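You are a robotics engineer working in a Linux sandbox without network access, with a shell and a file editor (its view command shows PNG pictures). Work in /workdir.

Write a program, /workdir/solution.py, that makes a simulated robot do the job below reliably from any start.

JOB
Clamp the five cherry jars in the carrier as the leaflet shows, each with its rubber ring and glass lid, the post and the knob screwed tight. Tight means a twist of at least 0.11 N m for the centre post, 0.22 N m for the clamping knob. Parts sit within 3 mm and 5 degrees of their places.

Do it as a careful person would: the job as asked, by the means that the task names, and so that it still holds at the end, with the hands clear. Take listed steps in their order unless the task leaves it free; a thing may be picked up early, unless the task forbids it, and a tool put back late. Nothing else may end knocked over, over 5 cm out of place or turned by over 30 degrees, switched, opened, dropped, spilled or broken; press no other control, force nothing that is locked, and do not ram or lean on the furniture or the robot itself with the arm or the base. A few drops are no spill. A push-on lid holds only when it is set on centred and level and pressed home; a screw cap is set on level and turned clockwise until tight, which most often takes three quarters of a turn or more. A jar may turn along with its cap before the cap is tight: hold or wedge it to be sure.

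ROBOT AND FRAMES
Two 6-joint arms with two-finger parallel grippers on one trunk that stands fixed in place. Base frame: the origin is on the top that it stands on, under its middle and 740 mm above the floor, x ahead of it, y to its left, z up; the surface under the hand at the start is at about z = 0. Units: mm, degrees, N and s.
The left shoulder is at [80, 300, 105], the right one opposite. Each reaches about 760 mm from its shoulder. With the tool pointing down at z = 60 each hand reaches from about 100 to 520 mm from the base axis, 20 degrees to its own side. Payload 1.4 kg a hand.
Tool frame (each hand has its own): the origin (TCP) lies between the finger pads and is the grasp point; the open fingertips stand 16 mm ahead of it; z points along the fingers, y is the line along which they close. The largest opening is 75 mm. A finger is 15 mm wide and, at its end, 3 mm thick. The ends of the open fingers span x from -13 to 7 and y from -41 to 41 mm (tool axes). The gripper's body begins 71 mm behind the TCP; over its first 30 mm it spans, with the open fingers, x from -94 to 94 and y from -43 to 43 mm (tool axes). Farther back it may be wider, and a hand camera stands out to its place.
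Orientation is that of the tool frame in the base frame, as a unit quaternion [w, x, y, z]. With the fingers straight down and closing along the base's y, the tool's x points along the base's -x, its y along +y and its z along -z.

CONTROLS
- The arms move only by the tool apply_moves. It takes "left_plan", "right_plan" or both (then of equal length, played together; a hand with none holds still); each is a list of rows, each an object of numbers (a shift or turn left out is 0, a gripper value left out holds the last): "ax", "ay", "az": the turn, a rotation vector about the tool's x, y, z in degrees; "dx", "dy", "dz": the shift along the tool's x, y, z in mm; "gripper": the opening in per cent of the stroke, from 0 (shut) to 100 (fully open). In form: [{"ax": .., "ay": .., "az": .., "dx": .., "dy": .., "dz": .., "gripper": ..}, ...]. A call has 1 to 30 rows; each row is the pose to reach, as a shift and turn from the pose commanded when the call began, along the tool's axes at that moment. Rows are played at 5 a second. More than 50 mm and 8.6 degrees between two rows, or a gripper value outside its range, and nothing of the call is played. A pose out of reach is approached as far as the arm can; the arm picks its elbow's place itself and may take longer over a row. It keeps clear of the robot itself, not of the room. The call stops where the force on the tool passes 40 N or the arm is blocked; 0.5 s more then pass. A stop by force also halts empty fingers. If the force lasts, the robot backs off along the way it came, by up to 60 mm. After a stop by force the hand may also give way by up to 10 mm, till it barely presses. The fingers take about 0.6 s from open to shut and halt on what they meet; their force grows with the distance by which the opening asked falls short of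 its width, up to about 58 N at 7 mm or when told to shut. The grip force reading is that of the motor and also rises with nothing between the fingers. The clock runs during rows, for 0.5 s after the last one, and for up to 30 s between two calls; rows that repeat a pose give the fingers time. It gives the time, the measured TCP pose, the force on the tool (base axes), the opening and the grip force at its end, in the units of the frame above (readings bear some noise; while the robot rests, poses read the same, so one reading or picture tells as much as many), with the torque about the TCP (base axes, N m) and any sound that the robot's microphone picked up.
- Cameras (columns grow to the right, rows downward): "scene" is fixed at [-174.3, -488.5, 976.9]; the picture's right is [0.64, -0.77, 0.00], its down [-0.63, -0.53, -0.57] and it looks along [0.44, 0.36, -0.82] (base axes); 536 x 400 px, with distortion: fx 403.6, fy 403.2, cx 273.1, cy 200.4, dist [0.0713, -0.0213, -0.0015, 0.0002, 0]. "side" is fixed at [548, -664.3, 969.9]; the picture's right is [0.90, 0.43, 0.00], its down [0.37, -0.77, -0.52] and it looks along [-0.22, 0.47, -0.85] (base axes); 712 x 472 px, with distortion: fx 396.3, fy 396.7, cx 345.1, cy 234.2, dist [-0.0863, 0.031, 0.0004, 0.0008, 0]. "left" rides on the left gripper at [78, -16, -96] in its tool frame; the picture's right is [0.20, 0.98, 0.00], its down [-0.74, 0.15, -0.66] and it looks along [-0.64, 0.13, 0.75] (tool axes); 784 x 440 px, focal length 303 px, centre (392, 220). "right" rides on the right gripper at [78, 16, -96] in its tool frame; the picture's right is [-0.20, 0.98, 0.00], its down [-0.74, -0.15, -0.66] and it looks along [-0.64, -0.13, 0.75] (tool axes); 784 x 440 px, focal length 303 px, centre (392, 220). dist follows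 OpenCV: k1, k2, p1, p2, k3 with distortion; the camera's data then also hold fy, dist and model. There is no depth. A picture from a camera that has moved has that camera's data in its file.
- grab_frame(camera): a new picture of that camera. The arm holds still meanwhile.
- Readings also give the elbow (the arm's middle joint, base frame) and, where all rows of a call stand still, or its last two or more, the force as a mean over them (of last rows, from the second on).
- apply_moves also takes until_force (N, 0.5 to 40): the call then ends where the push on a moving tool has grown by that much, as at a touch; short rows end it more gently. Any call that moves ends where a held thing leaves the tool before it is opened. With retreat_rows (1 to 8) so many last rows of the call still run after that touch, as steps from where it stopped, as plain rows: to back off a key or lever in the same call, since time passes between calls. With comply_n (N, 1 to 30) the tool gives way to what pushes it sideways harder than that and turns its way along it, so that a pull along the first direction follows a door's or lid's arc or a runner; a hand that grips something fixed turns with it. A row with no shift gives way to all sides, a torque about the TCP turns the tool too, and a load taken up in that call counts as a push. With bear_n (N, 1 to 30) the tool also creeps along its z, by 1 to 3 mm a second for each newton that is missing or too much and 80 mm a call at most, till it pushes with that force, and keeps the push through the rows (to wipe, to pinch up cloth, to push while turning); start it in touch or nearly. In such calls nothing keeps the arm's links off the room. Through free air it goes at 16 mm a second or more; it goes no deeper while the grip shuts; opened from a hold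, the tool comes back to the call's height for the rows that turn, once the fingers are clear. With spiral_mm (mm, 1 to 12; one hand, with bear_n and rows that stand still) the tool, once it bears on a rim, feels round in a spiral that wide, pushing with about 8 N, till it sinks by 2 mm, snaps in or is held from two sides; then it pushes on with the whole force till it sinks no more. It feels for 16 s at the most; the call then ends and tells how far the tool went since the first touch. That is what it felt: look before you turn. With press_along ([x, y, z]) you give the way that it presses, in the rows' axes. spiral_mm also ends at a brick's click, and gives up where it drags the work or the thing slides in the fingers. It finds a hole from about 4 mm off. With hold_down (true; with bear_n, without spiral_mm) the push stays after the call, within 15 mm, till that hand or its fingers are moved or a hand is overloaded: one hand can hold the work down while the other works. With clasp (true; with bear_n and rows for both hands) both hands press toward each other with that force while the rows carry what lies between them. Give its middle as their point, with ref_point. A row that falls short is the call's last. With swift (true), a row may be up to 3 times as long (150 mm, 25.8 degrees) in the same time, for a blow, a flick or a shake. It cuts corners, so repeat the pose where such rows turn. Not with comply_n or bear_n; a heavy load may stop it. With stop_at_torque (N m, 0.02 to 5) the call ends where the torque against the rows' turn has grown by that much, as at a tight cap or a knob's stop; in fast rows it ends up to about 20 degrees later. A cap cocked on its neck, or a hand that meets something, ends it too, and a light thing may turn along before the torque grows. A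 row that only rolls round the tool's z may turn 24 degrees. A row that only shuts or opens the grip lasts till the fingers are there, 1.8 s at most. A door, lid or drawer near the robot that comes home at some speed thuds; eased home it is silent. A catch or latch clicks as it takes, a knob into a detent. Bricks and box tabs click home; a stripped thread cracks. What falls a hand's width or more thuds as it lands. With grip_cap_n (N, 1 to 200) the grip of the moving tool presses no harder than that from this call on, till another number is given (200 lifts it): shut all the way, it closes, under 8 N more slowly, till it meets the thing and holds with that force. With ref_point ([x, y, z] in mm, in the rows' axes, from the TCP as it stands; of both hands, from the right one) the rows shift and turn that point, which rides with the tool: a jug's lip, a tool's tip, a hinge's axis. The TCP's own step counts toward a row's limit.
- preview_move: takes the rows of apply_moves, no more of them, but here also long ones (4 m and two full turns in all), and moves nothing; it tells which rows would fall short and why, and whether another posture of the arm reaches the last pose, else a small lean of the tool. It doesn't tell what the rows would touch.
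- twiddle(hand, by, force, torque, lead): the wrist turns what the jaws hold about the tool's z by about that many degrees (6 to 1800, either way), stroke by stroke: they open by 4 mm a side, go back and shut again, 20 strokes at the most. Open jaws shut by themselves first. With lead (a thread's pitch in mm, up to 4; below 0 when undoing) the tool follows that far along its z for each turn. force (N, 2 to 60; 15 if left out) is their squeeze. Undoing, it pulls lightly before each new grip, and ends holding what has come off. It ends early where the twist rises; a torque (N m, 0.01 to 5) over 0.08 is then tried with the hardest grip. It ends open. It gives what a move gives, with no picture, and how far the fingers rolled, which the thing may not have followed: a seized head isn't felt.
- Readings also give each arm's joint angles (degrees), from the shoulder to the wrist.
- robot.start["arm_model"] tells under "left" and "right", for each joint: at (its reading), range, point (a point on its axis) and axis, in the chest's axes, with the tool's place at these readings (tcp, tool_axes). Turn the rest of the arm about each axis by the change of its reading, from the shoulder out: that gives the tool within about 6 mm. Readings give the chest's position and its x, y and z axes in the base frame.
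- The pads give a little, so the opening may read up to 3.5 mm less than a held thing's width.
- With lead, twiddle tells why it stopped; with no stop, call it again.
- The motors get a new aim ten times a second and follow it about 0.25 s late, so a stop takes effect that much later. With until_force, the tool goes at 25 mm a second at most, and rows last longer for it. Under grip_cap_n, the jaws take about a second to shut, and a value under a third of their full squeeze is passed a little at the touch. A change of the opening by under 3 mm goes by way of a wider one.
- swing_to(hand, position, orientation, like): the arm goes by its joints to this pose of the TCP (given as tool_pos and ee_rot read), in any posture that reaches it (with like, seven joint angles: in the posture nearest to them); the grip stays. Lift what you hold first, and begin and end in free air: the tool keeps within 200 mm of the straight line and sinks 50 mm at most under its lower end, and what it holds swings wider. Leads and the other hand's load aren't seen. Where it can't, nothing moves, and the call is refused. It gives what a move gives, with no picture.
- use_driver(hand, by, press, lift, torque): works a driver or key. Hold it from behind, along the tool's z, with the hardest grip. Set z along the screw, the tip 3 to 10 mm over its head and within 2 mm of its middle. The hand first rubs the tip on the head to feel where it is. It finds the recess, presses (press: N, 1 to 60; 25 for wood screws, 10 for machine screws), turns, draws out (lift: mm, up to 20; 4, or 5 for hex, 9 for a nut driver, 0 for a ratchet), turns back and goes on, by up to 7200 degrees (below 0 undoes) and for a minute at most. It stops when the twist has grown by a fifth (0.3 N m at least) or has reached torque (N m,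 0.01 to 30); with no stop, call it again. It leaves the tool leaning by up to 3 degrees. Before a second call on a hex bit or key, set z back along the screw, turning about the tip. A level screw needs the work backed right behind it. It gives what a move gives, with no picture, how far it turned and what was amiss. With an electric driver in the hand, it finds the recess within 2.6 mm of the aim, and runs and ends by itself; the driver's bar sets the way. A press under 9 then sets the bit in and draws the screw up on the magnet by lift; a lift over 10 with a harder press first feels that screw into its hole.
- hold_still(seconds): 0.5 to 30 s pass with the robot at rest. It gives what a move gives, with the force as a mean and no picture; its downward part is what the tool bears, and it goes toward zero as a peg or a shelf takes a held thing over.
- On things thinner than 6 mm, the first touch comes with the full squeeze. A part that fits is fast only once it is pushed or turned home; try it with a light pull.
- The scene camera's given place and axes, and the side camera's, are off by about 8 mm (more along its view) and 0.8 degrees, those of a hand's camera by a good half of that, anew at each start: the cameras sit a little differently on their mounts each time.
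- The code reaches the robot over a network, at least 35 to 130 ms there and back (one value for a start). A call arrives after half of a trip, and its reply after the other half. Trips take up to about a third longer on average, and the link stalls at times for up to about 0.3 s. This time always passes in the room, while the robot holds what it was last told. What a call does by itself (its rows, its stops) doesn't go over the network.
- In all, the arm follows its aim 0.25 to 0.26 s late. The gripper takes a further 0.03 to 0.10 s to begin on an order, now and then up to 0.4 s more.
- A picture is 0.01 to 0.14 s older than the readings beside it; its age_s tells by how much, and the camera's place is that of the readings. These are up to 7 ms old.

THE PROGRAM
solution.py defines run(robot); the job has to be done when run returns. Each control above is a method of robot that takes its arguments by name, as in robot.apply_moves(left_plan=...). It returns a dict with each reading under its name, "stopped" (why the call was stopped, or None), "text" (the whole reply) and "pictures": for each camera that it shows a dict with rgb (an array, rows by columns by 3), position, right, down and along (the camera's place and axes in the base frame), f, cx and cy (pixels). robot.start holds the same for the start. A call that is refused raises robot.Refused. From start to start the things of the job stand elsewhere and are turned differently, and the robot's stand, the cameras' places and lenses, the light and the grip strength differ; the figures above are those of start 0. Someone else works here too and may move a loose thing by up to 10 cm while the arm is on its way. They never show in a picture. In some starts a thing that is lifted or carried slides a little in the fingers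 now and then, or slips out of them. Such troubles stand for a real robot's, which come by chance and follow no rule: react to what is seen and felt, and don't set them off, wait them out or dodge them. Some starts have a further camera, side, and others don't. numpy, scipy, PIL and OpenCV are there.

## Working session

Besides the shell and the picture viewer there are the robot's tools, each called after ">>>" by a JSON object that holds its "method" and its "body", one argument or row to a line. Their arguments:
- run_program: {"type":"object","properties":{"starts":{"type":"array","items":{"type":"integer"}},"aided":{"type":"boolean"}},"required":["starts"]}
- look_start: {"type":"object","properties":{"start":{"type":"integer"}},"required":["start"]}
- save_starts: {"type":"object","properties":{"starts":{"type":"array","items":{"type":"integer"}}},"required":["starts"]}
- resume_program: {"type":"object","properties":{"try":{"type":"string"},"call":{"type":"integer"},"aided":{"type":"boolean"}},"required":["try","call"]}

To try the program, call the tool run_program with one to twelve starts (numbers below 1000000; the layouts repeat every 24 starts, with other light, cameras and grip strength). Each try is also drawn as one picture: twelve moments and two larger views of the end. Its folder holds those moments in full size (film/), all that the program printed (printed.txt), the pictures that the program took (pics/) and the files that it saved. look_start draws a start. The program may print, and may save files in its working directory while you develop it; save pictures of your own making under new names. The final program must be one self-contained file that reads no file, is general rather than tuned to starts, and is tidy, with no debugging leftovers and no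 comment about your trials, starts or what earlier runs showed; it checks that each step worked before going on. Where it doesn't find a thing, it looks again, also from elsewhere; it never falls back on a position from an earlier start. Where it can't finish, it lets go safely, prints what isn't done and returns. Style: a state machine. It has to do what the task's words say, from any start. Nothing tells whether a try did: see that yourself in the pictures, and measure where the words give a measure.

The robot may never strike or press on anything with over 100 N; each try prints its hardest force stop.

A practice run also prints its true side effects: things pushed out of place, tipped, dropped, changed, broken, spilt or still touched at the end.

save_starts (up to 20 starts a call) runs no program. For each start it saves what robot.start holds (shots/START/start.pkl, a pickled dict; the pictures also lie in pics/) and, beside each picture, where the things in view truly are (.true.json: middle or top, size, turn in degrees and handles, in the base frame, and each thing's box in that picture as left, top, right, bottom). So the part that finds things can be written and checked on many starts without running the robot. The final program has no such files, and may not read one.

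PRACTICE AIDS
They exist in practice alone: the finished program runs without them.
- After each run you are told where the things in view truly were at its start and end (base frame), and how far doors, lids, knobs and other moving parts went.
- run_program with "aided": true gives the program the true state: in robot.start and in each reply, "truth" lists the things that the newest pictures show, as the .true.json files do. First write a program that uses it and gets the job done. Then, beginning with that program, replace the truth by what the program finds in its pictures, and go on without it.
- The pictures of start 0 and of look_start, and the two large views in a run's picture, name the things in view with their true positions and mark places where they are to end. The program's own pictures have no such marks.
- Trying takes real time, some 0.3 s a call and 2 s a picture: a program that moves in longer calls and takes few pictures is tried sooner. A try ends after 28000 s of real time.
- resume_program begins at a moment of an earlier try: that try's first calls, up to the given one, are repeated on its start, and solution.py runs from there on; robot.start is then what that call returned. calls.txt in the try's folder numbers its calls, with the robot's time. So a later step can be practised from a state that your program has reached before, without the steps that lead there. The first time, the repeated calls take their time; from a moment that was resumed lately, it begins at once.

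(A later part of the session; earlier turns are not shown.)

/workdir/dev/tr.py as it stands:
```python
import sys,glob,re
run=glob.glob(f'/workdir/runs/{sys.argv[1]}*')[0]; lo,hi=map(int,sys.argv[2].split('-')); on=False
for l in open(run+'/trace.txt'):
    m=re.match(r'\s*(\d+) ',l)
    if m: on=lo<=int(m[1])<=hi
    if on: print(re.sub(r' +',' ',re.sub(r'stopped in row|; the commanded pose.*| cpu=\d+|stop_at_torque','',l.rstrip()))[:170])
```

```bash
cd /workdir && python dev/tr.py 019_start33 44-205 | cut -c1-150
```

```text
44 CHOOSE t=80
44 APPROACH post right at [434 -395 7] pitch 0 -> [328 51 8] t=80
 45 16r hand[-33.5 -53.6 99.3 0.0 -12.3 -35.3] F[-3 -0 -0] Tz -0.05 gap 43.0/0
 46 LOOK seen hand[-33.5 -54.1 99.5 -0.2 -12.2 -34.0] llskllwsp
 47 14r hand[-0.3 0.3 41.5 0.2 -0.3 -0.1] F[-1 0 -1] Tz -0.01 gap 43.0/0
 48 LOOK seen hand[0.2 -0.2 41.3 0.1 -0.3 0.3] lslllwsp
48 GRASP post t=108
 49 6r hand[-0.8 0.5 10.0 0.1 -0.0 0.4] F[-0 -1 1] Tz -0.03 gap 43.0/0
 50 LOOK seen hand[-0.8 0.7 10.1 0.1 -0.0 0.5] lslllwsp
 51 4r hand[-1.0 0.9 -1.1 -0.0 0.3 0.2] F[1 0 1] Tz 0.02 gap 43.0/0
 52 LOOK seen hand[-1.0 1.1 -1.3 -0.1 0.3 0.2] llllwsp
 53 3r hand[1.2 -1.1 -0.2 -0.2 0.2 -0.1] F[-2 0 -1] Tz 0.00 gap 43.0/0
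 54 3r hand[-0.8 0.3 -0.9 0.2 0.0 -0.1] F[3 -0 1] Tz 0.03 gap 43.0/0
 55 2r hand[-0.7 0.2 -0.7 0.1 0.1 -0.1] F[-0 1 -1] Tz -0.03 gap 17.8/58
 56 5r rel[97.5 -446.3 23.3] tilt 0.7 yaw -3 F[0 0 -3] Tz 0.01 gap 17.8/58
 57 LOOK seen rel[97.9 -446.1 23.0] tilt 0.2 yaw 0 llslllwsp inhand[0.6 0.0 -1.0 0.3 0.4 -2.9]
57 CARRY post t=117
 58 30r rel[86.9 -111.2 117.5] tilt 14.8 yaw -124 F[-4 -2 -4] Tz 0.03 gap 17.8/58
 59 4r rel[56.4 -57.0 83.5] tilt 8.7 yaw -133 F[1 -0 -1] Tz 0.02 gap 17.8/58
 60 LOOK seen rel[57.1 -57.4 83.2] tilt 8.6 yaw -133 cllkrllwsp inhand[0.6 0.0 -1.1 0.3 0.4 -3.0]
 61 6r rel[-1.3 -0.1 32.1] tilt 0.3 yaw -144 F[-3 -2 -3] Tz 0.00 gap 17.8/58
 62 LOOK seen rel[-1.3 0.5 31.7] tilt 0.3 yaw -144 cljrlp inhand[0.6 0.1 -1.1 0.3 0.4 -3.0]
 63 6r rel[1.1 -0.4 11.4] tilt 0.4 yaw -144 F[-1 -2 -3] Tz 0.03 gap 17.8/58
 64 LOOK seen rel[0.4 -0.1 10.9] tilt 0.5 yaw -144 cljrlp inhand[0.6 0.1 -1.1 0.3 0.4 -3.0]
64 SEAT post t=130
 65 3r rel[-0.1 -0.4 6.0] tilt 0.3 yaw -144 F[2 2 -2] Tz 0.02 gap 17.8/58
 66 3r rel[1.4 1.4 9.6] tilt 0.2 yaw -144 F[-2 -2 -2] Tz -0.02 gap 17.8/58
 67 4r rel[-0.2 -0.2 3.5] tilt 0.3 yaw -144 F[4 4 5] Tz 0.03 gap 17.8/58
 68 LOOK seen rel[0.3 -0.2 3.6] tilt 0.2 yaw -144 cljrlp inhand[0.6 0.0 -1.1 0.4 0.4 -2.9]
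68 RELEASE post t=135
 69 2r rel[0.6 0.4 3.6] tilt 0.2 yaw -144 F[-3 -1 -2] Tz 0.00 gap 28.8/0
 70 5r rel[0.6 0.4 3.6] tilt 0.2 yaw -144 F[-1 -3 -1] Tz 0.01 gap 28.8/0
70 CHECK post t=138
 71 LOOK seen rel[-0.1 0.2 5.6] tilt 0.4 yaw -144 cljrlp
OFFSET True [0.2 5.6 0.4 0.0]
71 CHOOSE t=138
71 STRADDLE post t=138
 72 22r hand[-20.3 -583.6 241.4] yaw -39 z 13.6 carrier[328.0 50.7 0.8] F[-0 -1 1] Tz 0.03 gap 28.8/0
 73 18r hand[3.2 1.8 35.4] yaw 7 z 13.6 carrier[328.0 50.7 0.8] F[-2 1 0] Tz -0.02 gap 43.0/0
 74 LOOK seen hand[5.2 2.6 36.9] yaw 7 z 12.3 carrier[327.8 50.6 0.8] clskrrjrrjP
 75 7r hand[-0.3 1.3 4.7] yaw 7 z 12.3 carrier[327.8 50.6 0.8] F[2 0 1] Tz 0.00 gap 43.0/0
 76 LOOK seen hand[0.3 2.3 4.6] yaw 7 z 12.3 carrier[327.8 50.6 0.8] cskrjrrjP
76 TIGHTEN post left pitch 0 29..-166 t=150
 77 3r hand[-1.5 -0.1 -1.1] yaw 7 z 12.3 carrier[327.8 50.6 0.8] F[-1 0 -1] Tz 0.02 gap 43.0/0
 78 2r hand[-1.3 -0.4 -1.6] yaw 7 z 12.3 carrier[327.8 50.6 0.8] F[3 -2 1] Tz 0.02 gap 18.0/24
 79 24r hand[2.0 0.3 -1.8] yaw -165 z 12.3 carrier[327.8 50.6 0.8] F[3 -3 0] Tz 0.07 gap 18.0/24 
 80 2r hand[1.6 -0.1 -1.8] yaw -165 z 12.3 carrier[327.8 50.6 0.8] F[-1 0 -1] Tz 0.03 gap 29.0/0
 81 LOOK seen hand[0.9 -0.2 -1.4] yaw -165 z 11.6 carrier[328.0 50.3 0.6] clljkjlP
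 82 24r hand[-2.6 -0.2 1.0] yaw 14 z 11.6 carrier[328.0 50.3 0.6] F[2 -2 1] Tz -0.01 gap 29.0/0
 83 3r hand[-0.4 0.2 -0.3] yaw 15 z 11.6 carrier[328.0 50.3 0.6] F[-0 1 -1] Tz -0.03 gap 29.0/0
 84 2r hand[-0.0 0.2 0.1] yaw 15 z 11.6 carrier[328.0 50.3 0.6] F[4 -3 3] Tz -0.03 gap 18.0/23
 85 25r hand[1.1 1.9 -0.7] yaw -165 z 11.6 carrier[328.0 50.3 0.6] F[-1 -0 2] Tz 0.03 gap 18.0/24 
 86 2r hand[0.7 0.8 -1.5] yaw -165 z 11.6 carrier[328.0 50.3 0.6] F[1 -2 1] Tz 0.01 gap 29.0/0
 87 LOOK seen hand[0.1 0.2 -0.4] yaw -165 z 10.3 carrier[328.1 50.2 0.6] clljkjlP
 88 24r hand[-0.7 -2.0 -0.6] yaw 15 z 10.3 carrier[328.1 50.2 0.6] F[1 -2 0] Tz 0.00 gap 29.0/0
 89 3r hand[1.7 -0.2 0.3] yaw 15 z 10.3 carrier[328.1 50.2 0.6] F[0 1 -0] Tz -0.02 gap 29.0/0
 90 2r hand[1.5 0.7 0.8] yaw 15 z 10.3 carrier[328.1 50.2 0.6] F[3 -2 -0] Tz -0.02 gap 18.0/24
 91 26r hand[-0.6 0.4 -0.5] yaw -165 z 10.3 carrier[328.1 50.2 0.6] F[1 -0 4] Tz 0.05 gap 18.0/23 
 92 2r hand[-0.4 0.7 -0.9] yaw -165 z 10.3 carrier[328.1 50.2 0.6] F[-1 1 0] Tz 0.02 gap 29.0/0
 93 LOOK seen hand[-1.6 -0.3 -0.3] yaw -165 z 9.7 carrier[328.2 50.1 0.7] clljkjlP
TROUBLE a move was refused: row 7 steps farther than a row can; nothing moved
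93 RECOVER post t=192
 94 2r rel[-0.0 0.1 1.7] tilt 0.0 yaw 44 F[-2 2 -1] Tz 0.05 gap 39.0/0
 95 8r rel[-0.0 0.1 1.7] tilt 0.0 yaw 44 F[2 -0 -0] Tz 0.01 gap 39.0/0
 96 LOOK seen rel[-0.0 0.1 1.8] tilt 0.0 yaw 44 clljjkjlP
96 CHOOSE t=196
96 STRADDLE post t=196
 97 30r hand[-14.7 5.3 67.4] yaw -14 z 9.8 carrier[328.0 50.3 0.7] F[-3 2 -1] Tz -0.02 gap 43.0/0
 98 17r hand[-1.5 -1.1 36.9] yaw 15 z 9.8 carrier[328.0 50.3 0.7] F[-2 2 -0] Tz -0.03 gap 43.0/0
 99 LOOK seen hand[-1.4 -2.0 37.0] yaw 15 z 9.7 carrier[327.9 50.5 0.8] cskrjrjP
 100 7r hand[-1.4 0.9 6.1] yaw 15 z 9.7 carrier[327.9 50.5 0.8] F[0 -1 1] Tz -0.03 gap 43.0/0
 101 LOOK seen hand[-1.6 1.0 5.9] yaw 15 z 9.7 carrier[327.8 50.6 0.8] ckrjrrjP
101 TIGHTEN post left pitch 0 29..-166 t=211
 102 3r hand[-0.0 -0.4 -0.6] yaw 15 z 9.7 carrier[327.8 50.6 0.8] F[0 -0 1] Tz -0.07 gap 43.0/0
 103 2r hand[0.9 0.3 -1.9] yaw 15 z 9.7 carrier[327.8 50.6 0.8] F[-3 3 0] Tz 0.00 gap 18.0/22
 104 25r hand[-0.9 -0.0 -2.1] yaw -165 z 9.7 carrier[327.8 50.6 0.8] F[0 -0 0] Tz 0.03 gap 18.0/23 
 105 2r hand[-1.0 -0.0 -2.0] yaw -165 z 9.7 carrier[327.8 50.6 0.8] F[0 -1 0] Tz 0.03 gap 29.0/0
 106 LOOK seen hand[-1.9 -0.3 -1.9] yaw -165 z 9.1 carrier[328.0 50.3 0.7] clljkjlP
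 107 24r hand[-1.0 0.1 -0.3] yaw 15 z 9.1 carrier[328.0 50.3 0.7] F[2 -2 -1] Tz 0.00 gap 29.0/0
 108 3r hand[0.3 -0.4 0.5] yaw 15 z 9.1 carrier[328.0 50.3 0.7] F[-0 1 -1] Tz -0.02 gap 29.0/0
 109 2r hand[1.3 1.0 0.8] yaw 15 z 9.1 carrier[328.0 50.3 0.7] F[3 -1 3] Tz -0.04 gap 18.0/23
 110 25r hand[-0.8 0.5 -0.2] yaw -165 z 9.1 carrier[328.0 50.3 0.7] F[0 -2 4] Tz 0.05 gap 18.0/23 
 111 2r hand[-0.5 -0.3 -1.0] yaw -165 z 9.1 carrier[328.0 50.3 0.7] F[0 0 1] Tz 0.02 gap 29.0/0
 112 LOOK seen hand[-0.9 -0.6 -0.1] yaw -165 z 8.5 carrier[328.0 50.2 0.7] clljkjlP
TROUBLE a move was refused: row 7 steps farther than a row can; nothing moved
112 RECOVER post t=238
 113 2r rel[-0.0 0.1 0.5] tilt 0.0 yaw 44 F[-0 0 0] Tz 0.01 gap 39.0/0
 114 8r rel[-0.0 0.1 0.5] tilt 0.0 yaw 44 F[-2 0 -2] Tz 0.01 gap 39.0/0
 115 LOOK seen rel[-0.0 0.1 0.5] tilt 0.1 yaw 44 clljjkjlP
115 CHOOSE t=242
115 STRADDLE post t=242
 116 30r hand[-14.8 6.1 70.0] yaw -17 z 8.5 carrier[327.9 50.3 0.7] F[-1 0 1] Tz -0.03 gap 43.0/0
 117 18r hand[-2.2 -0.5 36.5] yaw 14 z 8.5 carrier[327.9 50.3 0.7] F[-1 0 -0] Tz -0.01 gap 43.0/0
 118 LOOK seen hand[-2.3 -0.7 36.8] yaw 14 z 8.5 carrier[327.8 50.5 0.8] cskrjrjP
 119 6r hand[-0.4 1.0 5.3] yaw 15 z 8.5 carrier[327.8 50.5 0.8] F[0 0 0] Tz 0.00 gap 43.0/0
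 120 LOOK seen hand[-0.3 0.8 5.4] yaw 15 z 8.5 carrier[327.7 50.6 0.8] ckrjrjP
120 TIGHTEN post left pitch 0 29..-166 t=257
 121 3r hand[0.2 0.1 0.5] yaw 15 z 8.5 carrier[327.7 50.6 0.8] F[0 1 1] Tz 0.00 gap 43.0/0
 122 2r hand[0.1 -0.2 -1.5] yaw 15 z 8.5 carrier[327.7 50.6 0.8] F[3 -2 -0] Tz -0.03 gap 18.0/23
 123 25r hand[-0.1 0.1 -2.6] yaw -165 z 8.5 carrier[327.7 50.6 0.8] F[3 -2 1] Tz 0.03 gap 18.0/23 
 124 2r hand[0.0 -0.2 -1.8] yaw -166 z 8.5 carrier[327.7 50.6 0.8] F[2 -1 0] Tz 0.04 gap 29.0/0
 125 LOOK seen hand[-0.8 -0.3 -1.5] yaw -166 z 7.9 carrier[328.0 50.3 0.7] clljkjlP
TROUBLE a move was refused: row 7 steps farther than a row can; nothing moved
125 RECOVER post t=268
 126 2r rel[-0.0 0.1 -0.1] tilt 0.0 yaw -136 F[-2 1 -0] Tz 0.01 gap 39.0/0
 127 7r rel[-0.0 0.1 -0.1] tilt 0.0 yaw -136 F[0 -0 -0] Tz 0.03 gap 39.0/0
 128 LOOK seen rel[-0.0 0.1 -0.1] tilt 0.0 yaw -136 clljjkjlP
128 CHOOSE t=271
128 STRADDLE post t=271
 129 30r hand[-13.5 7.4 67.7] yaw -15 z 7.9 carrier[327.9 50.4 0.7] F[1 -1 1] Tz -0.02 gap 43.0/0
 130 17r hand[-1.1 1.0 36.5] yaw 14 z 7.9 carrier[327.9 50.4 0.7] F[-2 1 -0] Tz -0.01 gap 43.0/0
 131 LOOK seen hand[-1.6 0.7 36.7] yaw 14 z 7.9 carrier[327.8 50.6 0.8] cskrjrjP
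 132 6r hand[-1.1 1.0 5.7] yaw 15 z 7.9 carrier[327.8 50.6 0.8] F[0 0 0] Tz -0.02 gap 43.0/0
 133 LOOK seen hand[-0.6 1.3 5.8] yaw 15 z 7.9 carrier[327.7 50.7 0.8] ckrjrjP
133 TIGHTEN post left pitch 0 29..-166 t=286
 134 3r hand[0.0 0.8 -0.8] yaw 15 z 7.9 carrier[327.7 50.7 0.8] F[2 -1 0] Tz -0.04 gap 43.0/0
 135 2r hand[1.1 0.2 -0.6] yaw 15 z 7.9 carrier[327.7 50.7 0.8] F[-0 -0 -0] Tz 0.01 gap 18.0/23
 136 25r hand[-0.7 0.4 -1.8] yaw -165 z 7.9 carrier[327.7 50.7 0.8] F[-1 0 1] Tz -0.01 gap 18.0/23 
 137 2r hand[-0.8 0.2 -2.5] yaw -165 z 7.9 carrier[327.7 50.7 0.8] F[2 -2 -0] Tz 0.06 gap 29.0/0
 138 LOOK seen hand[-1.6 0.0 -2.1] yaw -165 z 7.3 carrier[328.0 50.4 0.7] clljkjlP
 139 24r hand[-1.7 -0.7 0.2] yaw 14 z 7.3 carrier[328.0 50.4 0.7] F[2 -1 2] Tz -0.01 gap 29.0/0
 140 3r hand[0.5 0.3 0.5] yaw 15 z 7.3 carrier[328.0 50.4 0.7] F[3 -3 -1] Tz -0.01 gap 29.0/0
 141 2r hand[0.7 0.2 -0.2] yaw 16 z 7.3 carrier[328.0 50.4 0.7] F[1 -0 -0] Tz 0.02 gap 18.0/24
 142 26r hand[-0.3 0.7 -1.1] yaw -164 z 7.3 carrier[328.0 50.4 0.7] F[0 -3 2] Tz 0.19 gap 18.0/24 
 143 2r hand[-0.1 0.3 -1.6] yaw -165 z 7.3 carrier[328.0 50.4 0.7] F[1 -3 1] Tz 0.04 gap 29.0/0
 144 LOOK seen hand[-0.5 -0.6 -1.1] yaw -165 z 6.6 carrier[328.0 50.4 0.7] clljkjlP
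 145 24r hand[0.2 -1.3 0.2] yaw 15 z 6.6 carrier[328.0 50.4 0.7] F[1 -2 -0] Tz -0.04 gap 29.0/0
 146 3r hand[0.3 0.1 -0.8] yaw 16 z 6.6 carrier[328.0 50.4 0.7] F[2 -2 -0] Tz 0.00 gap 29.0/0
 147 2r hand[0.9 0.1 0.6] yaw 16 z 6.6 carrier[328.0 50.4 0.7] F[1 -2 1] Tz -0.05 gap 18.0/24
 148 26r hand[-0.7 -0.7 0.6] yaw 10 z 6.6 carrier[328.0 50.4 0.7] F[4 -1 4] Tz -0.21 gap 18.0/23 STOP 3 (left hand): the torque grew by the amount ask
 149 2r hand[-1.5 -1.0 -0.0] yaw 10 z 6.6 carrier[328.0 50.4 0.7] F[1 -1 1] Tz -0.01 gap 29.0/0
 150 LOOK seen hand[-0.3 -0.1 0.1] yaw 11 z 6.4 carrier[327.6 50.5 0.9] ckrjrjP
 151 3r hand[-0.6 0.9 -0.5] yaw 10 z 6.4 carrier[327.6 50.5 0.9] F[1 -0 -0] Tz -0.02 gap 29.0/0
 152 3r hand[0.9 -0.8 0.6] yaw 10 z 6.4 carrier[327.6 50.5 0.9] F[-2 1 -1] Tz 0.00 gap 29.0/0
 153 2r hand[0.8 -0.2 0.7] yaw 10 z 6.4 carrier[327.6 50.5 0.9] F[-2 2 -0] Tz 0.02 gap 18.0/24
 154 30r hand[0.8 -0.1 0.9] yaw 8 z 6.4 carrier[327.6 50.5 0.9] F[3 -1 3] Tz -0.11 gap 18.0/24 STOP 4 (left hand): the torque grew by the amount asked
 155 2r hand[-0.1 -0.5 0.1] yaw 8 z 6.4 carrier[327.6 50.5 0.9] F[3 -0 1] Tz -0.02 gap 29.0/0
 156 LOOK seen hand[0.3 0.1 -0.0] yaw 8 z 6.3 carrier[327.7 50.5 0.9] cskrrjrjP
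 157 5r hand[1.0 -1.0 23.3] yaw 8 z 6.3 carrier[327.7 50.5 0.9] F[-0 1 -1] Tz -0.01 gap 29.0/0
157 CHOOSE t=333
157 APPROACH jar left at [296 471 0] pitch 0 -> [274 89 8] t=333
 158 20r hand[60.5 -72.9 68.4 -0.0 -2.8 -26.0] F[1 1 0] Tz -0.04 gap 75.0/0
 159 LOOK seen hand[60.2 -72.4 68.1 0.2 -2.8 -25.9] rrj
 160 7r hand[0.1 -0.1 63.2 -0.3 -0.0 0.0] F[2 2 1] Tz 0.01 gap 75.0/0
 161 LOOK seen hand[0.7 -0.1 62.9 -0.3 -0.2 0.0] j
161 GRASP jar t=342
 162 8r hand[-1.6 0.0 21.5 0.0 -0.0 0.0] F[-0 0 1] Tz 0.00 gap 75.0/0
 163 LOOK seen hand[-2.0 0.1 21.6 0.0 -0.1 0.0] j
 164 5r hand[-1.0 -0.3 -0.5 -0.1 0.0 0.0] F[-1 -1 0] Tz -0.01 gap 75.0/0
 165 LOOK seen hand[-1.2 -0.2 -0.4 -0.1 -0.1 0.0] j
 166 2r hand[-0.8 0.4 -1.2 0.1 0.1 0.0] F[0 1 3] Tz -0.01 gap 55.0/36
 167 5r rel[202.5 -324.6 15.1] tilt 0.4 yaw -145 F[1 0 -4] Tz -0.02 gap 55.0/35
 168 LOOK seen rel[202.5 -324.5 14.9] tilt 0.3 yaw -145 j inhand[0.8 0.1 -1.0 0.0 0.3 0.0]
168 CARRY jar t=350
 169 30r rel[100.5 -169.4 105.8] tilt 0.9 yaw 66 F[0 0 -2] Tz 0.02 gap 55.0/35
 170 22r rel[19.1 -70.1 84.5] tilt 0.2 yaw -39 F[1 -1 -1] Tz 0.02 gap 55.0/34
 171 LOOK seen rel[19.6 -70.5 84.3] tilt 0.3 yaw -39 cljjrjj inhand[0.8 0.1 -1.0 0.0 0.3 0.0]
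 172 11r rel[2.1 -0.3 38.3] tilt 0.6 yaw -79 F[-0 2 -3] Tz 0.03 gap 55.0/35
 173 LOOK UNSEEN rel[2.4 -0.9 38.6] tilt 0.7 yaw -79 clljjkjlP inhand[0.8 0.1 -1.0 0.0 0.3 0.0]
 174 6r rel[-0.6 1.2 20.6] tilt 0.4 yaw -80 F[0 -0 -1] Tz 0.04 gap 55.0/35
 175 LOOK UNSEEN rel[-0.2 1.2 20.7] tilt 0.4 yaw -79 clljjkjlP inhand[0.8 0.1 -1.0 0.0 0.3 0.0]
175 SEAT jar t=369
 176 4r rel[0.1 0.2 16.3] tilt 0.1 yaw -79 F[0 0 -2] Tz -0.03 gap 55.0/35
 177 4r rel[0.1 -0.5 10.1] tilt 0.1 yaw -79 F[2 -0 -1] Tz -0.01 gap 55.0/35
 178 LOOK UNSEEN rel[0.1 0.2 9.9] tilt 0.0 yaw -79 clljjkjlP inhand[0.8 0.1 -1.0 0.0 0.3 0.0]
 179 5r rel[0.3 -0.9 0.6] tilt 0.1 yaw -79 F[-0 -1 4] Tz -0.03 gap 55.0/35
 180 LOOK seen rel[5.7 7.9 -5.0] tilt 3.4 yaw -79 clljjkjjlP inhand[-5.6 -0.8 5.0 -0.9 -3.2 0.0]
 181 3r rel[5.7 7.9 -5.0] tilt 3.4 yaw -79 F[-0 -0 5] Tz -0.04 gap 55.0/35
181 RELEASE jar t=376
 182 2r rel[5.5 7.7 -4.8] tilt 3.2 yaw -80 F[0 1 1] Tz -0.01 gap 66.0/0
 183 8r rel[5.5 7.7 -4.8] tilt 3.2 yaw -80 F[-0 1 -1] Tz 0.01 gap 66.0/0
183 CHECK jar t=380
 184 LOOK seen rel[3.5 7.7 -1.5] tilt 7.5 yaw -79 clljjkjjlP
OFFSET True [8.4 -1.5 7.5 0.0] [271 89 46]y-168t0
184 CHOOSE t=380
184 APPROACH jar left at [267 84 6] pitch 10 -> [274 89 8] t=380
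 185 LOOK seen hand[2.1 -0.6 48.2 0.2 2.8 0.0] clljjkjjlP
 186 3r hand[0.6 -0.1 63.0 0.1 0.1 -0.1] F[-0 1 -2] Tz 0.00 gap 75.0/0
 187 LOOK seen hand[1.2 0.4 63.0 0.0 -0.0 0.1] clljjkjjlP
187 GRASP jar t=382
 188 8r hand[-0.8 0.6 20.6 0.1 -0.1 -0.0] F[-0 -0 1] Tz -0.02 gap 75.0/0
 189 LOOK seen hand[-0.9 1.2 20.9 0.2 0.1 0.1] clljjkjjlP
 190 5r hand[0.5 -0.5 -0.0 0.2 -0.4 0.0] F[0 0 2] Tz 0.02 gap 75.0/0
 191 LOOK seen hand[0.6 -0.1 0.2 0.2 -0.3 0.1] clljjkjjlP
 192 2r hand[0.9 0.6 0.1 0.3 -0.2 0.2] F[-2 2 1] Tz 0.02 gap 55.0/38
 193 5r rel[4.1 7.9 20.9] tilt 7.5 yaw -79 F[-1 -0 -4] Tz 0.04 gap 55.0/39
 194 LOOK seen rel[8.0 15.7 19.3] tilt 17.0 yaw -78 clljjkjjlP inhand[-0.9 0.1 3.1 -0.8 -9.7 0.1]
194 CARRY jar t=391
 195 LOOK seen rel[8.0 15.8 19.3] tilt 17.1 yaw -78 clljkjjlP inhand[-0.9 0.2 3.1 -0.8 -9.7 0.1]
 196 29r rel[2.0 3.0 37.5] tilt 0.9 yaw -79 F[0 -1 -3] Tz -0.02 gap 55.0/39
 197 LOOK seen rel[2.7 4.0 36.8] tilt 0.9 yaw -79 clljjkjjlP inhand[-0.9 0.2 3.1 -0.8 -9.7 0.1]
 198 5r rel[0.5 0.2 21.8] tilt 0.5 yaw -79 F[0 -0 -2] Tz -0.02 gap 55.0/39
 199 LOOK seen rel[0.5 0.4 22.2] tilt 0.5 yaw -79 clljjkjjlP inhand[-0.9 0.2 3.1 -0.8 -9.8 0.1]
199 SEAT jar t=401
 200 4r rel[-1.9 0.1 15.7] tilt 0.3 yaw -79 F[1 -1 -1] Tz 0.00 gap 55.0/39
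 201 3r rel[-0.3 -1.5 14.9] tilt 0.4 yaw -79 F[1 -2 -2] Tz 0.02 gap 55.0/39
 202 4r rel[1.1 -0.4 11.9] tilt 0.3 yaw -79 F[1 -2 -1] Tz 0.00 gap 55.0/39
 203 LOOK seen rel[0.9 -2.1 11.8] tilt 0.3 yaw -79 clljkjjlP inhand[-0.9 0.2 3.1 -0.8 -9.8 0.1]
 204 6r rel[-1.2 -2.8 4.7] tilt 1.1 yaw -79 F[-8 1 13] Tz -0.16 gap 55.0/39
 205 LOOK seen rel[-1.1 -1.3 5.7] tilt 1.1 yaw -79 ljjjP inhand[-0.9 0.2 3.1 -0.8 -9.8 0.1]
```

```bash
cd /workdir && python dev/tr.py 019_start33 1240-1365 | cut -c1-150; ls start0 start0/pics; cat dev/load.py
```

```text
 1240 LOOK seen rel[0.9 1.6 83.6] tilt 0.6 yaw 72 LLsLLP inhand[0.9 -0.1 -0.9 -0.9 2.2 -3.2]
 1241 3r rel[-0.8 -2.5 62.4] tilt 0.6 yaw 72 F[-0 0 -4] Tz 0.02 gap 26.5/33
 1242 LOOK seen rel[-1.9 -2.2 62.0] tilt 0.7 yaw 72 LLsLLP inhand[0.9 -0.1 -0.9 -0.9 2.2 -3.2]
 1243 5r rel[0.0 1.2 45.7] tilt 0.2 yaw 72 F[1 2 -2] Tz 0.01 gap 26.5/33
 1244 LOOK seen rel[0.4 1.1 45.5] tilt 0.1 yaw 72 LLsLLP inhand[0.9 -0.1 -0.9 -1.0 2.2 -3.2]
1244 SEAT star t=1864
 1245 4r rel[-0.0 -0.6 41.6] tilt 0.2 yaw 72 F[1 1 -3] Tz -0.02 gap 26.5/33
 1246 4r rel[-0.0 0.8 34.6] tilt 0.3 yaw 72 F[2 4 -1] Tz 0.00 gap 26.5/33
 1247 LOOK seen rel[0.1 0.8 34.5] tilt 0.3 yaw 72 LLsLLP inhand[0.9 -0.1 -0.9 -1.0 2.2 -3.2]
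 1248 12r rel[0.7 0.6 2.9] tilt 0.2 yaw 72 F[2 3 5] Tz 0.00 gap 26.5/33
 1249 LOOK seen rel[0.4 0.8 3.3] tilt 0.3 yaw 72 LLsRLLLP inhand[0.9 -0.1 -0.9 -1.0 2.2 -3.2]
 1250 11r rel[-0.0 -0.4 45.7] tilt 0.2 yaw 72 F[-1 -3 -4] Tz 0.01 gap 26.5/32
 1251 4r rel[-0.5 -0.4 39.6] tilt 0.3 yaw 72 F[0 1 -2] Tz -0.03 gap 26.5/33
 1252 3r rel[1.7 1.0 42.1] tilt 0.4 yaw 72 F[4 4 2] Tz -0.03 gap 26.5/33
 1253 4r rel[0.5 1.8 40.8] tilt 1.2 yaw 72 F[2 2 9] Tz -0.02 gap 26.5/33
 1254 LOOK seen rel[1.4 1.5 42.0] tilt 1.4 yaw 72 LLsLLP inhand[0.9 -0.1 -0.9 -1.0 2.2 -3.2]
 1255 4r rel[-0.8 -0.9 43.6] tilt 1.1 yaw 72 F[-3 -3 -5] Tz 0.00 gap 26.5/33
 1256 4r rel[-0.8 -1.3 38.0] tilt 1.1 yaw 72 F[4 4 -1] Tz 0.03 gap 26.5/33
 1257 3r rel[-0.1 -1.2 40.2] tilt 0.2 yaw 72 F[2 3 1] Tz -0.01 gap 26.5/32
 1258 4r rel[-0.1 0.6 35.8] tilt 0.1 yaw 72 F[-2 -3 -3] Tz -0.01 gap 26.5/33
 1259 LOOK seen rel[-0.4 0.5 35.3] tilt 0.1 yaw 72 LLsLLP inhand[0.9 -0.1 -0.9 -1.0 2.2 -3.2]
 1260 12r rel[0.2 1.2 2.9] tilt 0.4 yaw 72 F[2 3 6] Tz -0.01 gap 26.5/33
 1261 LOOK seen rel[0.2 0.9 3.4] tilt 0.4 yaw 72 LLsRLLLP inhand[0.9 -0.1 -0.9 -1.0 2.3 -3.2]
 1262 11r rel[0.8 1.2 43.9] tilt 0.5 yaw 72 F[-1 -3 -3] Tz -0.02 gap 26.5/33
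 1263 3r rel[-0.7 -0.5 40.0] tilt 0.3 yaw 72 F[2 2 -1] Tz 0.02 gap 26.5/33
 1264 3r rel[0.5 0.3 42.7] tilt 0.1 yaw 72 F[-2 -3 -4] Tz 0.00 gap 26.5/33
 1265 4r rel[0.3 0.1 32.6] tilt 0.4 yaw 72 F[3 2 -1] Tz -0.01 gap 26.5/33
 1266 LOOK seen rel[0.1 0.1 32.0] tilt 0.3 yaw 72 LLsLLP inhand[0.9 -0.1 -0.9 -1.0 2.3 -3.2]
 1267 11r rel[1.0 0.5 2.9] tilt 0.1 yaw 72 F[2 2 6] Tz 0.00 gap 26.5/32
 1268 LOOK seen rel[0.5 0.7 3.2] tilt 0.2 yaw 72 LLsRLLLP inhand[0.9 -0.1 -0.9 -1.0 2.3 -3.2]
 1269 11r rel[0.7 1.2 45.8] tilt 0.4 yaw 72 F[-2 -3 -5] Tz -0.02 gap 26.5/32
 1270 4r rel[-1.1 -1.0 40.3] tilt 0.2 yaw 72 F[-2 -1 -4] Tz 0.03 gap 26.5/32
 1271 3r rel[-1.2 -1.1 40.0] tilt 0.2 yaw 72 F[2 2 0] Tz 0.01 gap 26.5/33
 1272 4r rel[-0.6 -0.2 34.9] tilt 0.2 yaw 72 F[2 3 -2] Tz -0.02 gap 26.5/33
 1273 LOOK seen rel[-0.5 -0.6 34.5] tilt 0.2 yaw 72 LLsLLP inhand[0.9 -0.1 -0.9 -1.0 2.3 -3.2]
 1274 12r rel[-0.2 0.1 2.9] tilt 0.6 yaw 72 F[2 3 6] Tz 0.00 gap 26.5/33
 1275 LOOK seen rel[0.1 -0.0 3.0] tilt 0.6 yaw 72 LLsRRJLLLP inhand[0.9 -0.1 -0.9 -1.0 2.3 -3.2]
 1276 11r rel[0.9 1.9 44.6] tilt 0.3 yaw 72 F[-2 -2 -4] Tz 0.02 gap 26.5/33
 1277 4r rel[-0.1 -1.7 39.7] tilt 0.6 yaw 72 F[2 3 -2] Tz 0.01 gap 26.5/33
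 1278 3r rel[1.2 -0.0 41.3] tilt 0.1 yaw 72 F[3 3 -1] Tz -0.01 gap 26.5/32
 1279 4r rel[0.1 -1.2 35.2] tilt 0.2 yaw 72 F[2 3 -0] Tz -0.01 gap 26.5/33
 1280 LOOK seen rel[-0.6 -0.9 34.8] tilt 0.1 yaw 72 LLsLLP inhand[0.9 -0.1 -0.9 -1.0 2.3 -3.2]
 1281 12r rel[0.1 1.1 2.8] tilt 0.3 yaw 72 F[2 2 6] Tz 0.02 gap 26.5/33
 1282 LOOK seen rel[0.7 0.7 3.3] tilt 0.3 yaw 72 LLsRLLLP inhand[0.9 -0.1 -0.9 -1.0 2.3 -3.2]
 1283 11r rel[0.9 0.8 44.8] tilt 0.4 yaw 72 F[1 0 -2] Tz 0.02 gap 26.5/32
 1284 3r rel[-0.2 -0.5 40.5] tilt 0.3 yaw 72 F[-0 2 -1] Tz -0.04 gap 26.5/32
 1285 3r rel[-0.1 0.1 39.4] tilt 0.2 yaw 72 F[2 2 -1] Tz -0.01 gap 26.5/32
 1286 4r rel[-1.1 0.8 35.0] tilt 0.3 yaw 72 F[3 3 -1] Tz 0.02 gap 26.5/33
 1287 LOOK seen rel[-0.4 0.1 34.4] tilt 0.2 yaw 72 LLsLLP inhand[0.9 -0.1 -0.9 -1.0 2.3 -3.3]
 1288 12r rel[0.4 0.5 3.1] tilt 0.2 yaw 72 F[2 3 4] Tz 0.03 gap 26.5/33
 1289 LOOK seen rel[0.3 0.9 3.1] tilt 0.1 yaw 72 LLsRRJLLLP inhand[0.9 -0.1 -0.9 -1.0 2.3 -3.3]
 1290 11r rel[-0.2 0.5 44.9] tilt 0.5 yaw 72 F[-1 -3 -4] Tz 0.00 gap 26.5/32
 1291 4r rel[-0.9 -1.5 41.7] tilt 0.1 yaw 72 F[1 1 -2] Tz 0.00 gap 26.5/33
 1292 3r rel[-0.7 -1.4 41.4] tilt 0.1 yaw 72 F[-0 -1 -2] Tz -0.02 gap 26.5/32
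 1293 4r rel[-0.2 -0.5 31.6] tilt 0.2 yaw 72 F[1 0 -3] Tz -0.02 gap 26.5/33
 1294 LOOK seen rel[-1.0 -0.2 31.4] tilt 0.2 yaw 72 LLsLLP inhand[0.9 -0.1 -0.9 -1.0 2.3 -3.3]
 1295 11r rel[0.5 0.7 3.3] tilt 0.1 yaw 72 F[1 4 5] Tz -0.01 gap 26.5/32
 1296 LOOK seen rel[0.2 0.9 3.0] tilt 0.1 yaw 72 LLsRRJLLLP inhand[0.9 -0.1 -0.9 -1.0 2.3 -3.3]
 1297 3r rel[0.3 0.9 4.5] tilt 0.3 yaw 72 F[-2 -3 -4] Tz 0.00 gap 26.5/33
1297 RELEASE star t=1943
 1298 2r rel[1.1 3.4 5.2] tilt 0.7 yaw 72 F[0 -2 0] Tz -0.02 gap 37.5/0
 1299 6r rel[1.1 3.4 5.2] tilt 0.7 yaw 72 F[-2 -3 -1] Tz 0.00 gap 37.5/0
1299 CHECK star t=1946
 1300 LOOK seen rel[0.0 0.8 3.1] tilt 0.2 yaw 72 LLsLLP
OFFSET True [0.8 3.1 0.2 0.1]
1300 CHOOSE t=1946
1300 APPROACH washer right at [409 -310 0] pitch 16 -> [327 51 111] t=1946
 1301 24r hand[26.1 74.6 88.3 1.2 -4.8 16.1] F[-3 -1 -2] Tz 0.04 gap 48.5/0
 1302 LOOK seen hand[26.1 75.1 87.8 1.4 -4.8 16.1] ws
 1303 5r hand[-0.8 -1.8 43.6 -0.0 0.1 -0.1] F[-1 -0 -1] Tz -0.04 gap 48.5/0
 1304 LOOK seen hand[-0.8 -1.5 43.1 0.0 0.2 -0.0] ws
1304 GRASP washer t=1955
 1305 6r hand[0.9 0.2 12.4 -0.0 0.2 -0.0] F[0 0 1] Tz 0.03 gap 48.5/0
 1306 LOOK seen hand[0.8 -0.8 12.8 0.0 0.2 -0.1] ws
 1307 4r hand[-0.3 0.6 -0.2 0.1 0.0 0.1] F[-2 -1 0] Tz 0.01 gap 48.5/0
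 1308 LOOK seen hand[-0.4 0.3 -0.1 0.1 -0.0 0.0] ws
 1309 2r hand[-1.0 0.3 -0.7 -0.2 -0.3 -0.0] F[3 -1 2] Tz 0.04 gap 21.5/21
 1310 5r rel[78.2 -362.1 -93.5] tilt 0.2 yaw -1 F[0 0 -1] Tz 0.00 gap 21.5/21
 1311 LOOK seen rel[77.6 -361.8 -93.7] tilt 0.3 yaw -1 ws inhand[-0.7 0.1 -0.9 0.2 0.2 -0.1]
1311 CARRY washer t=1963
 1312 23r rel[53.7 -71.1 29.2] tilt 1.9 yaw 101 F[-3 -2 -3] Tz -0.04 gap 21.5/21
 1313 LOOK seen rel[54.5 -71.4 28.9] tilt 1.5 yaw 101 LLSkRLwP inhand[-0.5 0.1 -1.1 0.2 0.1 -0.1]
 1314 9r rel[-0.5 -1.3 46.3] tilt 0.1 yaw 130 F[-2 -4 -3] Tz -0.01 gap 21.5/21
 1315 LOOK seen rel[0.4 -2.0 46.7] tilt 0.2 yaw 130 LLSLLwP inhand[-0.4 0.1 -1.3 0.2 0.0 -0.1]
 1316 6r rel[-2.3 -1.4 22.7] tilt 0.7 yaw 130 F[3 4 2] Tz -0.02 gap 21.5/21
 1317 LOOK seen rel[-1.7 -1.8 22.2] tilt 0.6 yaw 130 LLSJLLLwP inhand[-0.3 0.1 -1.4 0.2 0.1 -0.1]
1317 SEAT washer t=1974
 1318 3r rel[-0.2 0.8 21.9] tilt 0.1 yaw 130 F[-0 -1 -1] Tz -0.04 gap 21.5/21
 1319 3r rel[-0.4 0.3 20.5] tilt 0.1 yaw 130 F[2 3 2] Tz 0.00 gap 21.5/21
 1320 4r rel[-0.4 0.1 15.3] tilt 0.1 yaw 130 F[2 3 1] Tz 0.01 gap 21.5/20
 1321 LOOK seen rel[-1.1 0.1 15.3] tilt 0.2 yaw 130 LLSJLLLwP inhand[-0.2 0.1 -1.5 0.2 0.1 -0.1]
 1322 7r rel[-0.9 -0.1 2.2] tilt 0.3 yaw 130 F[1 2 6] Tz 0.01 gap 21.5/21
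 1323 LOOK seen rel[-1.0 0.3 3.0] tilt 0.2 yaw 130 LLSRJLLLwP inhand[-0.3 0.1 -1.5 0.2 0.2 -0.1]
 1324 3r rel[-1.0 0.5 3.3] tilt 0.2 yaw 130 F[-2 -3 -2] Tz 0.00 gap 21.5/20
1324 RELEASE washer t=1982
 1325 2r rel[-0.9 0.8 3.4] tilt 0.2 yaw 130 F[2 2 2] Tz 0.03 gap 33.5/0
 1326 6r rel[-0.9 0.8 3.4] tilt 0.2 yaw 130 F[-2 -4 -2] Tz -0.01 gap 33.5/0
1326 CHECK washer t=1986
 1327 LOOK seen rel[-0.8 0.5 2.9] tilt 0.2 yaw 130 LLSLLwP
OFFSET True [0.9 2.9 0.2 0.0]
1327 CHOOSE t=1986
1327 APPROACH knob right at [374 -111 -0] pitch 20 -> [327 51 121] t=1986
 1328 19r hand[-9.6 64.8 103.4 -0.2 -12.7 20.3] F[3 1 1] Tz -0.01 gap 59.5/0
 1329 LOOK seen hand[-9.8 64.6 102.5 -0.2 -12.7 20.6] LSkRL
 1330 7r hand[1.2 0.6 44.4 0.1 -0.0 -0.3] F[-1 0 -1] Tz 0.00 gap 59.5/0
 1331 LOOK seen hand[1.7 0.3 44.1 0.1 -0.0 -0.3] k
1331 GRASP knob t=1994
 1332 7r hand[0.2 0.6 13.9 0.0 -0.1 -0.2] F[0 0 1] Tz -0.02 gap 59.5/0
 1333 LOOK seen hand[0.6 -0.2 13.7 0.1 -0.1 -0.2] k
 1334 4r hand[0.9 0.5 0.2 0.1 -0.0 0.2] F[0 -1 -0] Tz -0.03 gap 59.5/0
 1335 LOOK seen hand[1.0 -0.0 0.0 0.2 0.0 0.2] k
 1336 2r hand[-0.2 -0.2 -1.3 0.2 0.0 0.0] F[1 0 3] Tz -0.01 gap 36.5/34
 1337 5r rel[44.3 -163.1 -103.8] tilt 0.2 yaw -1 F[0 -1 -2] Tz -0.03 gap 36.5/34
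 1338 LOOK seen rel[44.4 -163.2 -103.7] tilt 1.0 yaw -1 k inhand[0.8 0.2 -1.2 0.1 -1.2 0.1]
1338 CARRY knob t=2002
 1339 30r rel[66.5 -121.7 82.9] tilt 42.6 yaw 144 F[-0 -0 -1] Tz 0.02 gap 36.5/34
 1340 11r rel[45.0 -66.6 58.9] tilt 23.6 yaw -170 F[1 1 1] Tz -0.01 gap 36.5/34
 1341 LOOK seen rel[44.5 -66.8 58.7] tilt 23.8 yaw -170 cLLSkRRRLL inhand[0.8 0.2 -1.2 0.0 -1.4 0.1]
 1342 12r rel[-2.2 -0.7 33.6] tilt 0.3 yaw -122 F[-1 -4 -2] Tz 0.00 gap 36.5/34
 1343 LOOK seen rel[-1.9 -1.1 33.3] tilt 0.4 yaw -122 cLLSkLLL inhand[0.7 0.2 -1.1 -0.0 -1.5 0.1]
 1344 6r rel[-0.5 -0.5 13.5] tilt 0.7 yaw -122 F[2 3 0] Tz -0.01 gap 36.5/34
 1345 LOOK seen rel[-1.3 -0.3 12.8] tilt 0.8 yaw -122 cLLSkLLL inhand[0.7 0.2 -1.0 -0.1 -1.6 0.1]
1345 SEAT knob t=2018
 1346 4r rel[0.5 -0.7 11.3] tilt 0.1 yaw -122 F[1 3 1] Tz 0.01 gap 36.5/35
 1347 4r rel[1.5 -1.4 9.0] tilt 0.8 yaw -122 F[-0 2 6] Tz -0.01 gap 36.5/34
 1348 LOOK seen rel[0.2 -0.4 9.6] tilt 0.6 yaw -122 cLLSkLLL inhand[0.7 0.2 -0.9 -0.1 -1.8 0.1]
 1349 4r rel[-0.6 0.9 12.2] tilt 0.8 yaw -122 F[-1 -2 -2] Tz 0.01 gap 36.5/34
 1350 4r rel[-0.5 0.3 11.0] tilt 0.5 yaw -123 F[1 3 1] Tz 0.00 gap 36.5/34
 1351 4r rel[1.0 -0.4 10.0] tilt 0.8 yaw -122 F[-1 2 6] Tz 0.00 gap 36.5/34
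 1352 LOOK seen rel[0.3 -0.3 10.0] tilt 0.7 yaw -122 cLLSkLLL inhand[0.7 0.2 -0.9 -0.2 -1.9 0.1]
 1353 4r rel[1.3 1.1 16.9] tilt 0.5 yaw -122 F[-0 0 0] Tz -0.05 gap 36.5/34
 1354 4r rel[-0.2 -0.1 9.9] tilt 0.2 yaw -122 F[-1 -3 -2] Tz 0.02 gap 36.5/34
 1355 3r rel[-0.3 -0.2 10.2] tilt 0.3 yaw -122 F[0 2 -0] Tz 0.01 gap 36.5/34
 1356 4r rel[0.7 -0.8 9.5] tilt 0.4 yaw -122 F[-2 3 8] Tz -0.04 gap 36.5/34
 1357 LOOK seen rel[0.1 -0.4 9.7] tilt 0.4 yaw -122 cLLSkLLL inhand[0.7 0.2 -0.9 -0.2 -2.0 0.1]
 1358 4r rel[-0.1 0.8 13.1] tilt 0.2 yaw -122 F[0 -1 -1] Tz 0.03 gap 36.5/33
 1359 3r rel[0.7 0.9 12.8] tilt 0.3 yaw -122 F[-2 -4 -2] Tz 0.01 gap 36.5/34
 1360 3r rel[0.4 -0.3 9.8] tilt 0.2 yaw -122 F[-1 -2 -0] Tz 0.01 gap 36.5/34
 1361 4r rel[1.1 -0.6 9.2] tilt 0.2 yaw -122 F[-2 2 8] Tz -0.01 gap 36.5/34
 1362 LOOK seen rel[0.4 -0.3 9.6] tilt 0.1 yaw -122 cLLSkLLL inhand[0.7 0.2 -0.8 -0.2 -2.2 0.1]
 1363 4r rel[0.8 0.6 13.9] tilt 0.0 yaw -122 F[-1 -2 -2] Tz 0.01 gap 36.5/34
 1364 3r rel[-0.5 0.1 10.2] tilt 0.2 yaw -122 F[1 3 3] Tz 0.03 gap 36.5/34
 1365 3r rel[-1.1 0.4 10.4] tilt 0.3 yaw -123 F[0 2 3] Tz 0.04 gap 36.5/34
start0:
pics

start0/pics:
000_left.json
000_left.png
000_right.json
000_right.png
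000_scene.json
000_scene.png
000_side.json
000_side.png
import os; os.environ['OMP_NUM_THREADS']='1'; os.environ['OPENBLAS_NUM_THREADS']='1'
import json,pickle,time,glob,sys
for _f in sorted(glob.glob('src/[ab]_*.py'))+sorted(glob.glob('src/[c-z]_*.py'))+['dev/viz.py','dev/hook.py']: exec(compile(open('/workdir/'+_f).read(),_f,'exec'))
np.set_printoptions(precision=2,suppress=True,linewidth=170)
def draw(im,ol,scale=1,col=None):
    for (x,y),s in zip(ol.pixels,ol.coloured): cv2.circle(im,(int(round((x+.5)*scale-.5)),int(round((y+.5)*scale-.5))),0 if scale<2.5 else 1,col or((0,255,255) if s else (255,0,255)),-1)
def crop(rgb,ols,t='',S=380):
    p=np.vstack([o.pixels for o in ols]); c=(p.min(0)+p.max(0))/2; w=max((p.max(0)-p.min(0)).max()*1.25,50); k=S/w
    im=cv2.warpAffine(rgb,np.array([[k,0,S/2-k*c[0]],[0,k,S/2-k*c[1]]]),(S,S),flags=cv2.INTER_CUBIC)
    for o in ols:
        for q,s in zip(o.pixels,o.coloured): cv2.circle(im,tuple(np.round((q-c)*k+S/2).astype(int).tolist()),1 if k>2 else 0,(0,255,255) if s else (255,0,255),-1)
    return lab(im,t)
def cam_of(p):
    T=shift(*p['position']); T[:3,:3]=Rotation.from_matrix(np.array([p['right'],p['down'],p['along']]).T).as_matrix(); return T
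def truth_things(tr):
    out=[]
    for t in tr:
        k=t['name'].split()[1]; p=np.array(list(t['centre'][:2])+[t['foot_top_z'][0]],float); y=t['yaw']
        if k=='ring': p[:2]-=polar(4.5,y)
        if k in('carrier','star'): y+=90
        out.append((k,upright(p,y)))
    return out
def adj(T):
    A=np.zeros((6,6)); R=T[:3,:3]; A[:3,:3]=A[3:,3:]=R; A[:3,3:]=np.radians(np.cross(T[:3,3],R.T).T); return A
def unpack(s):
    if isinstance(s,dict): s=s['rgb']
    return s if s.ndim==3 else cv2.imdecode(s,1)
```

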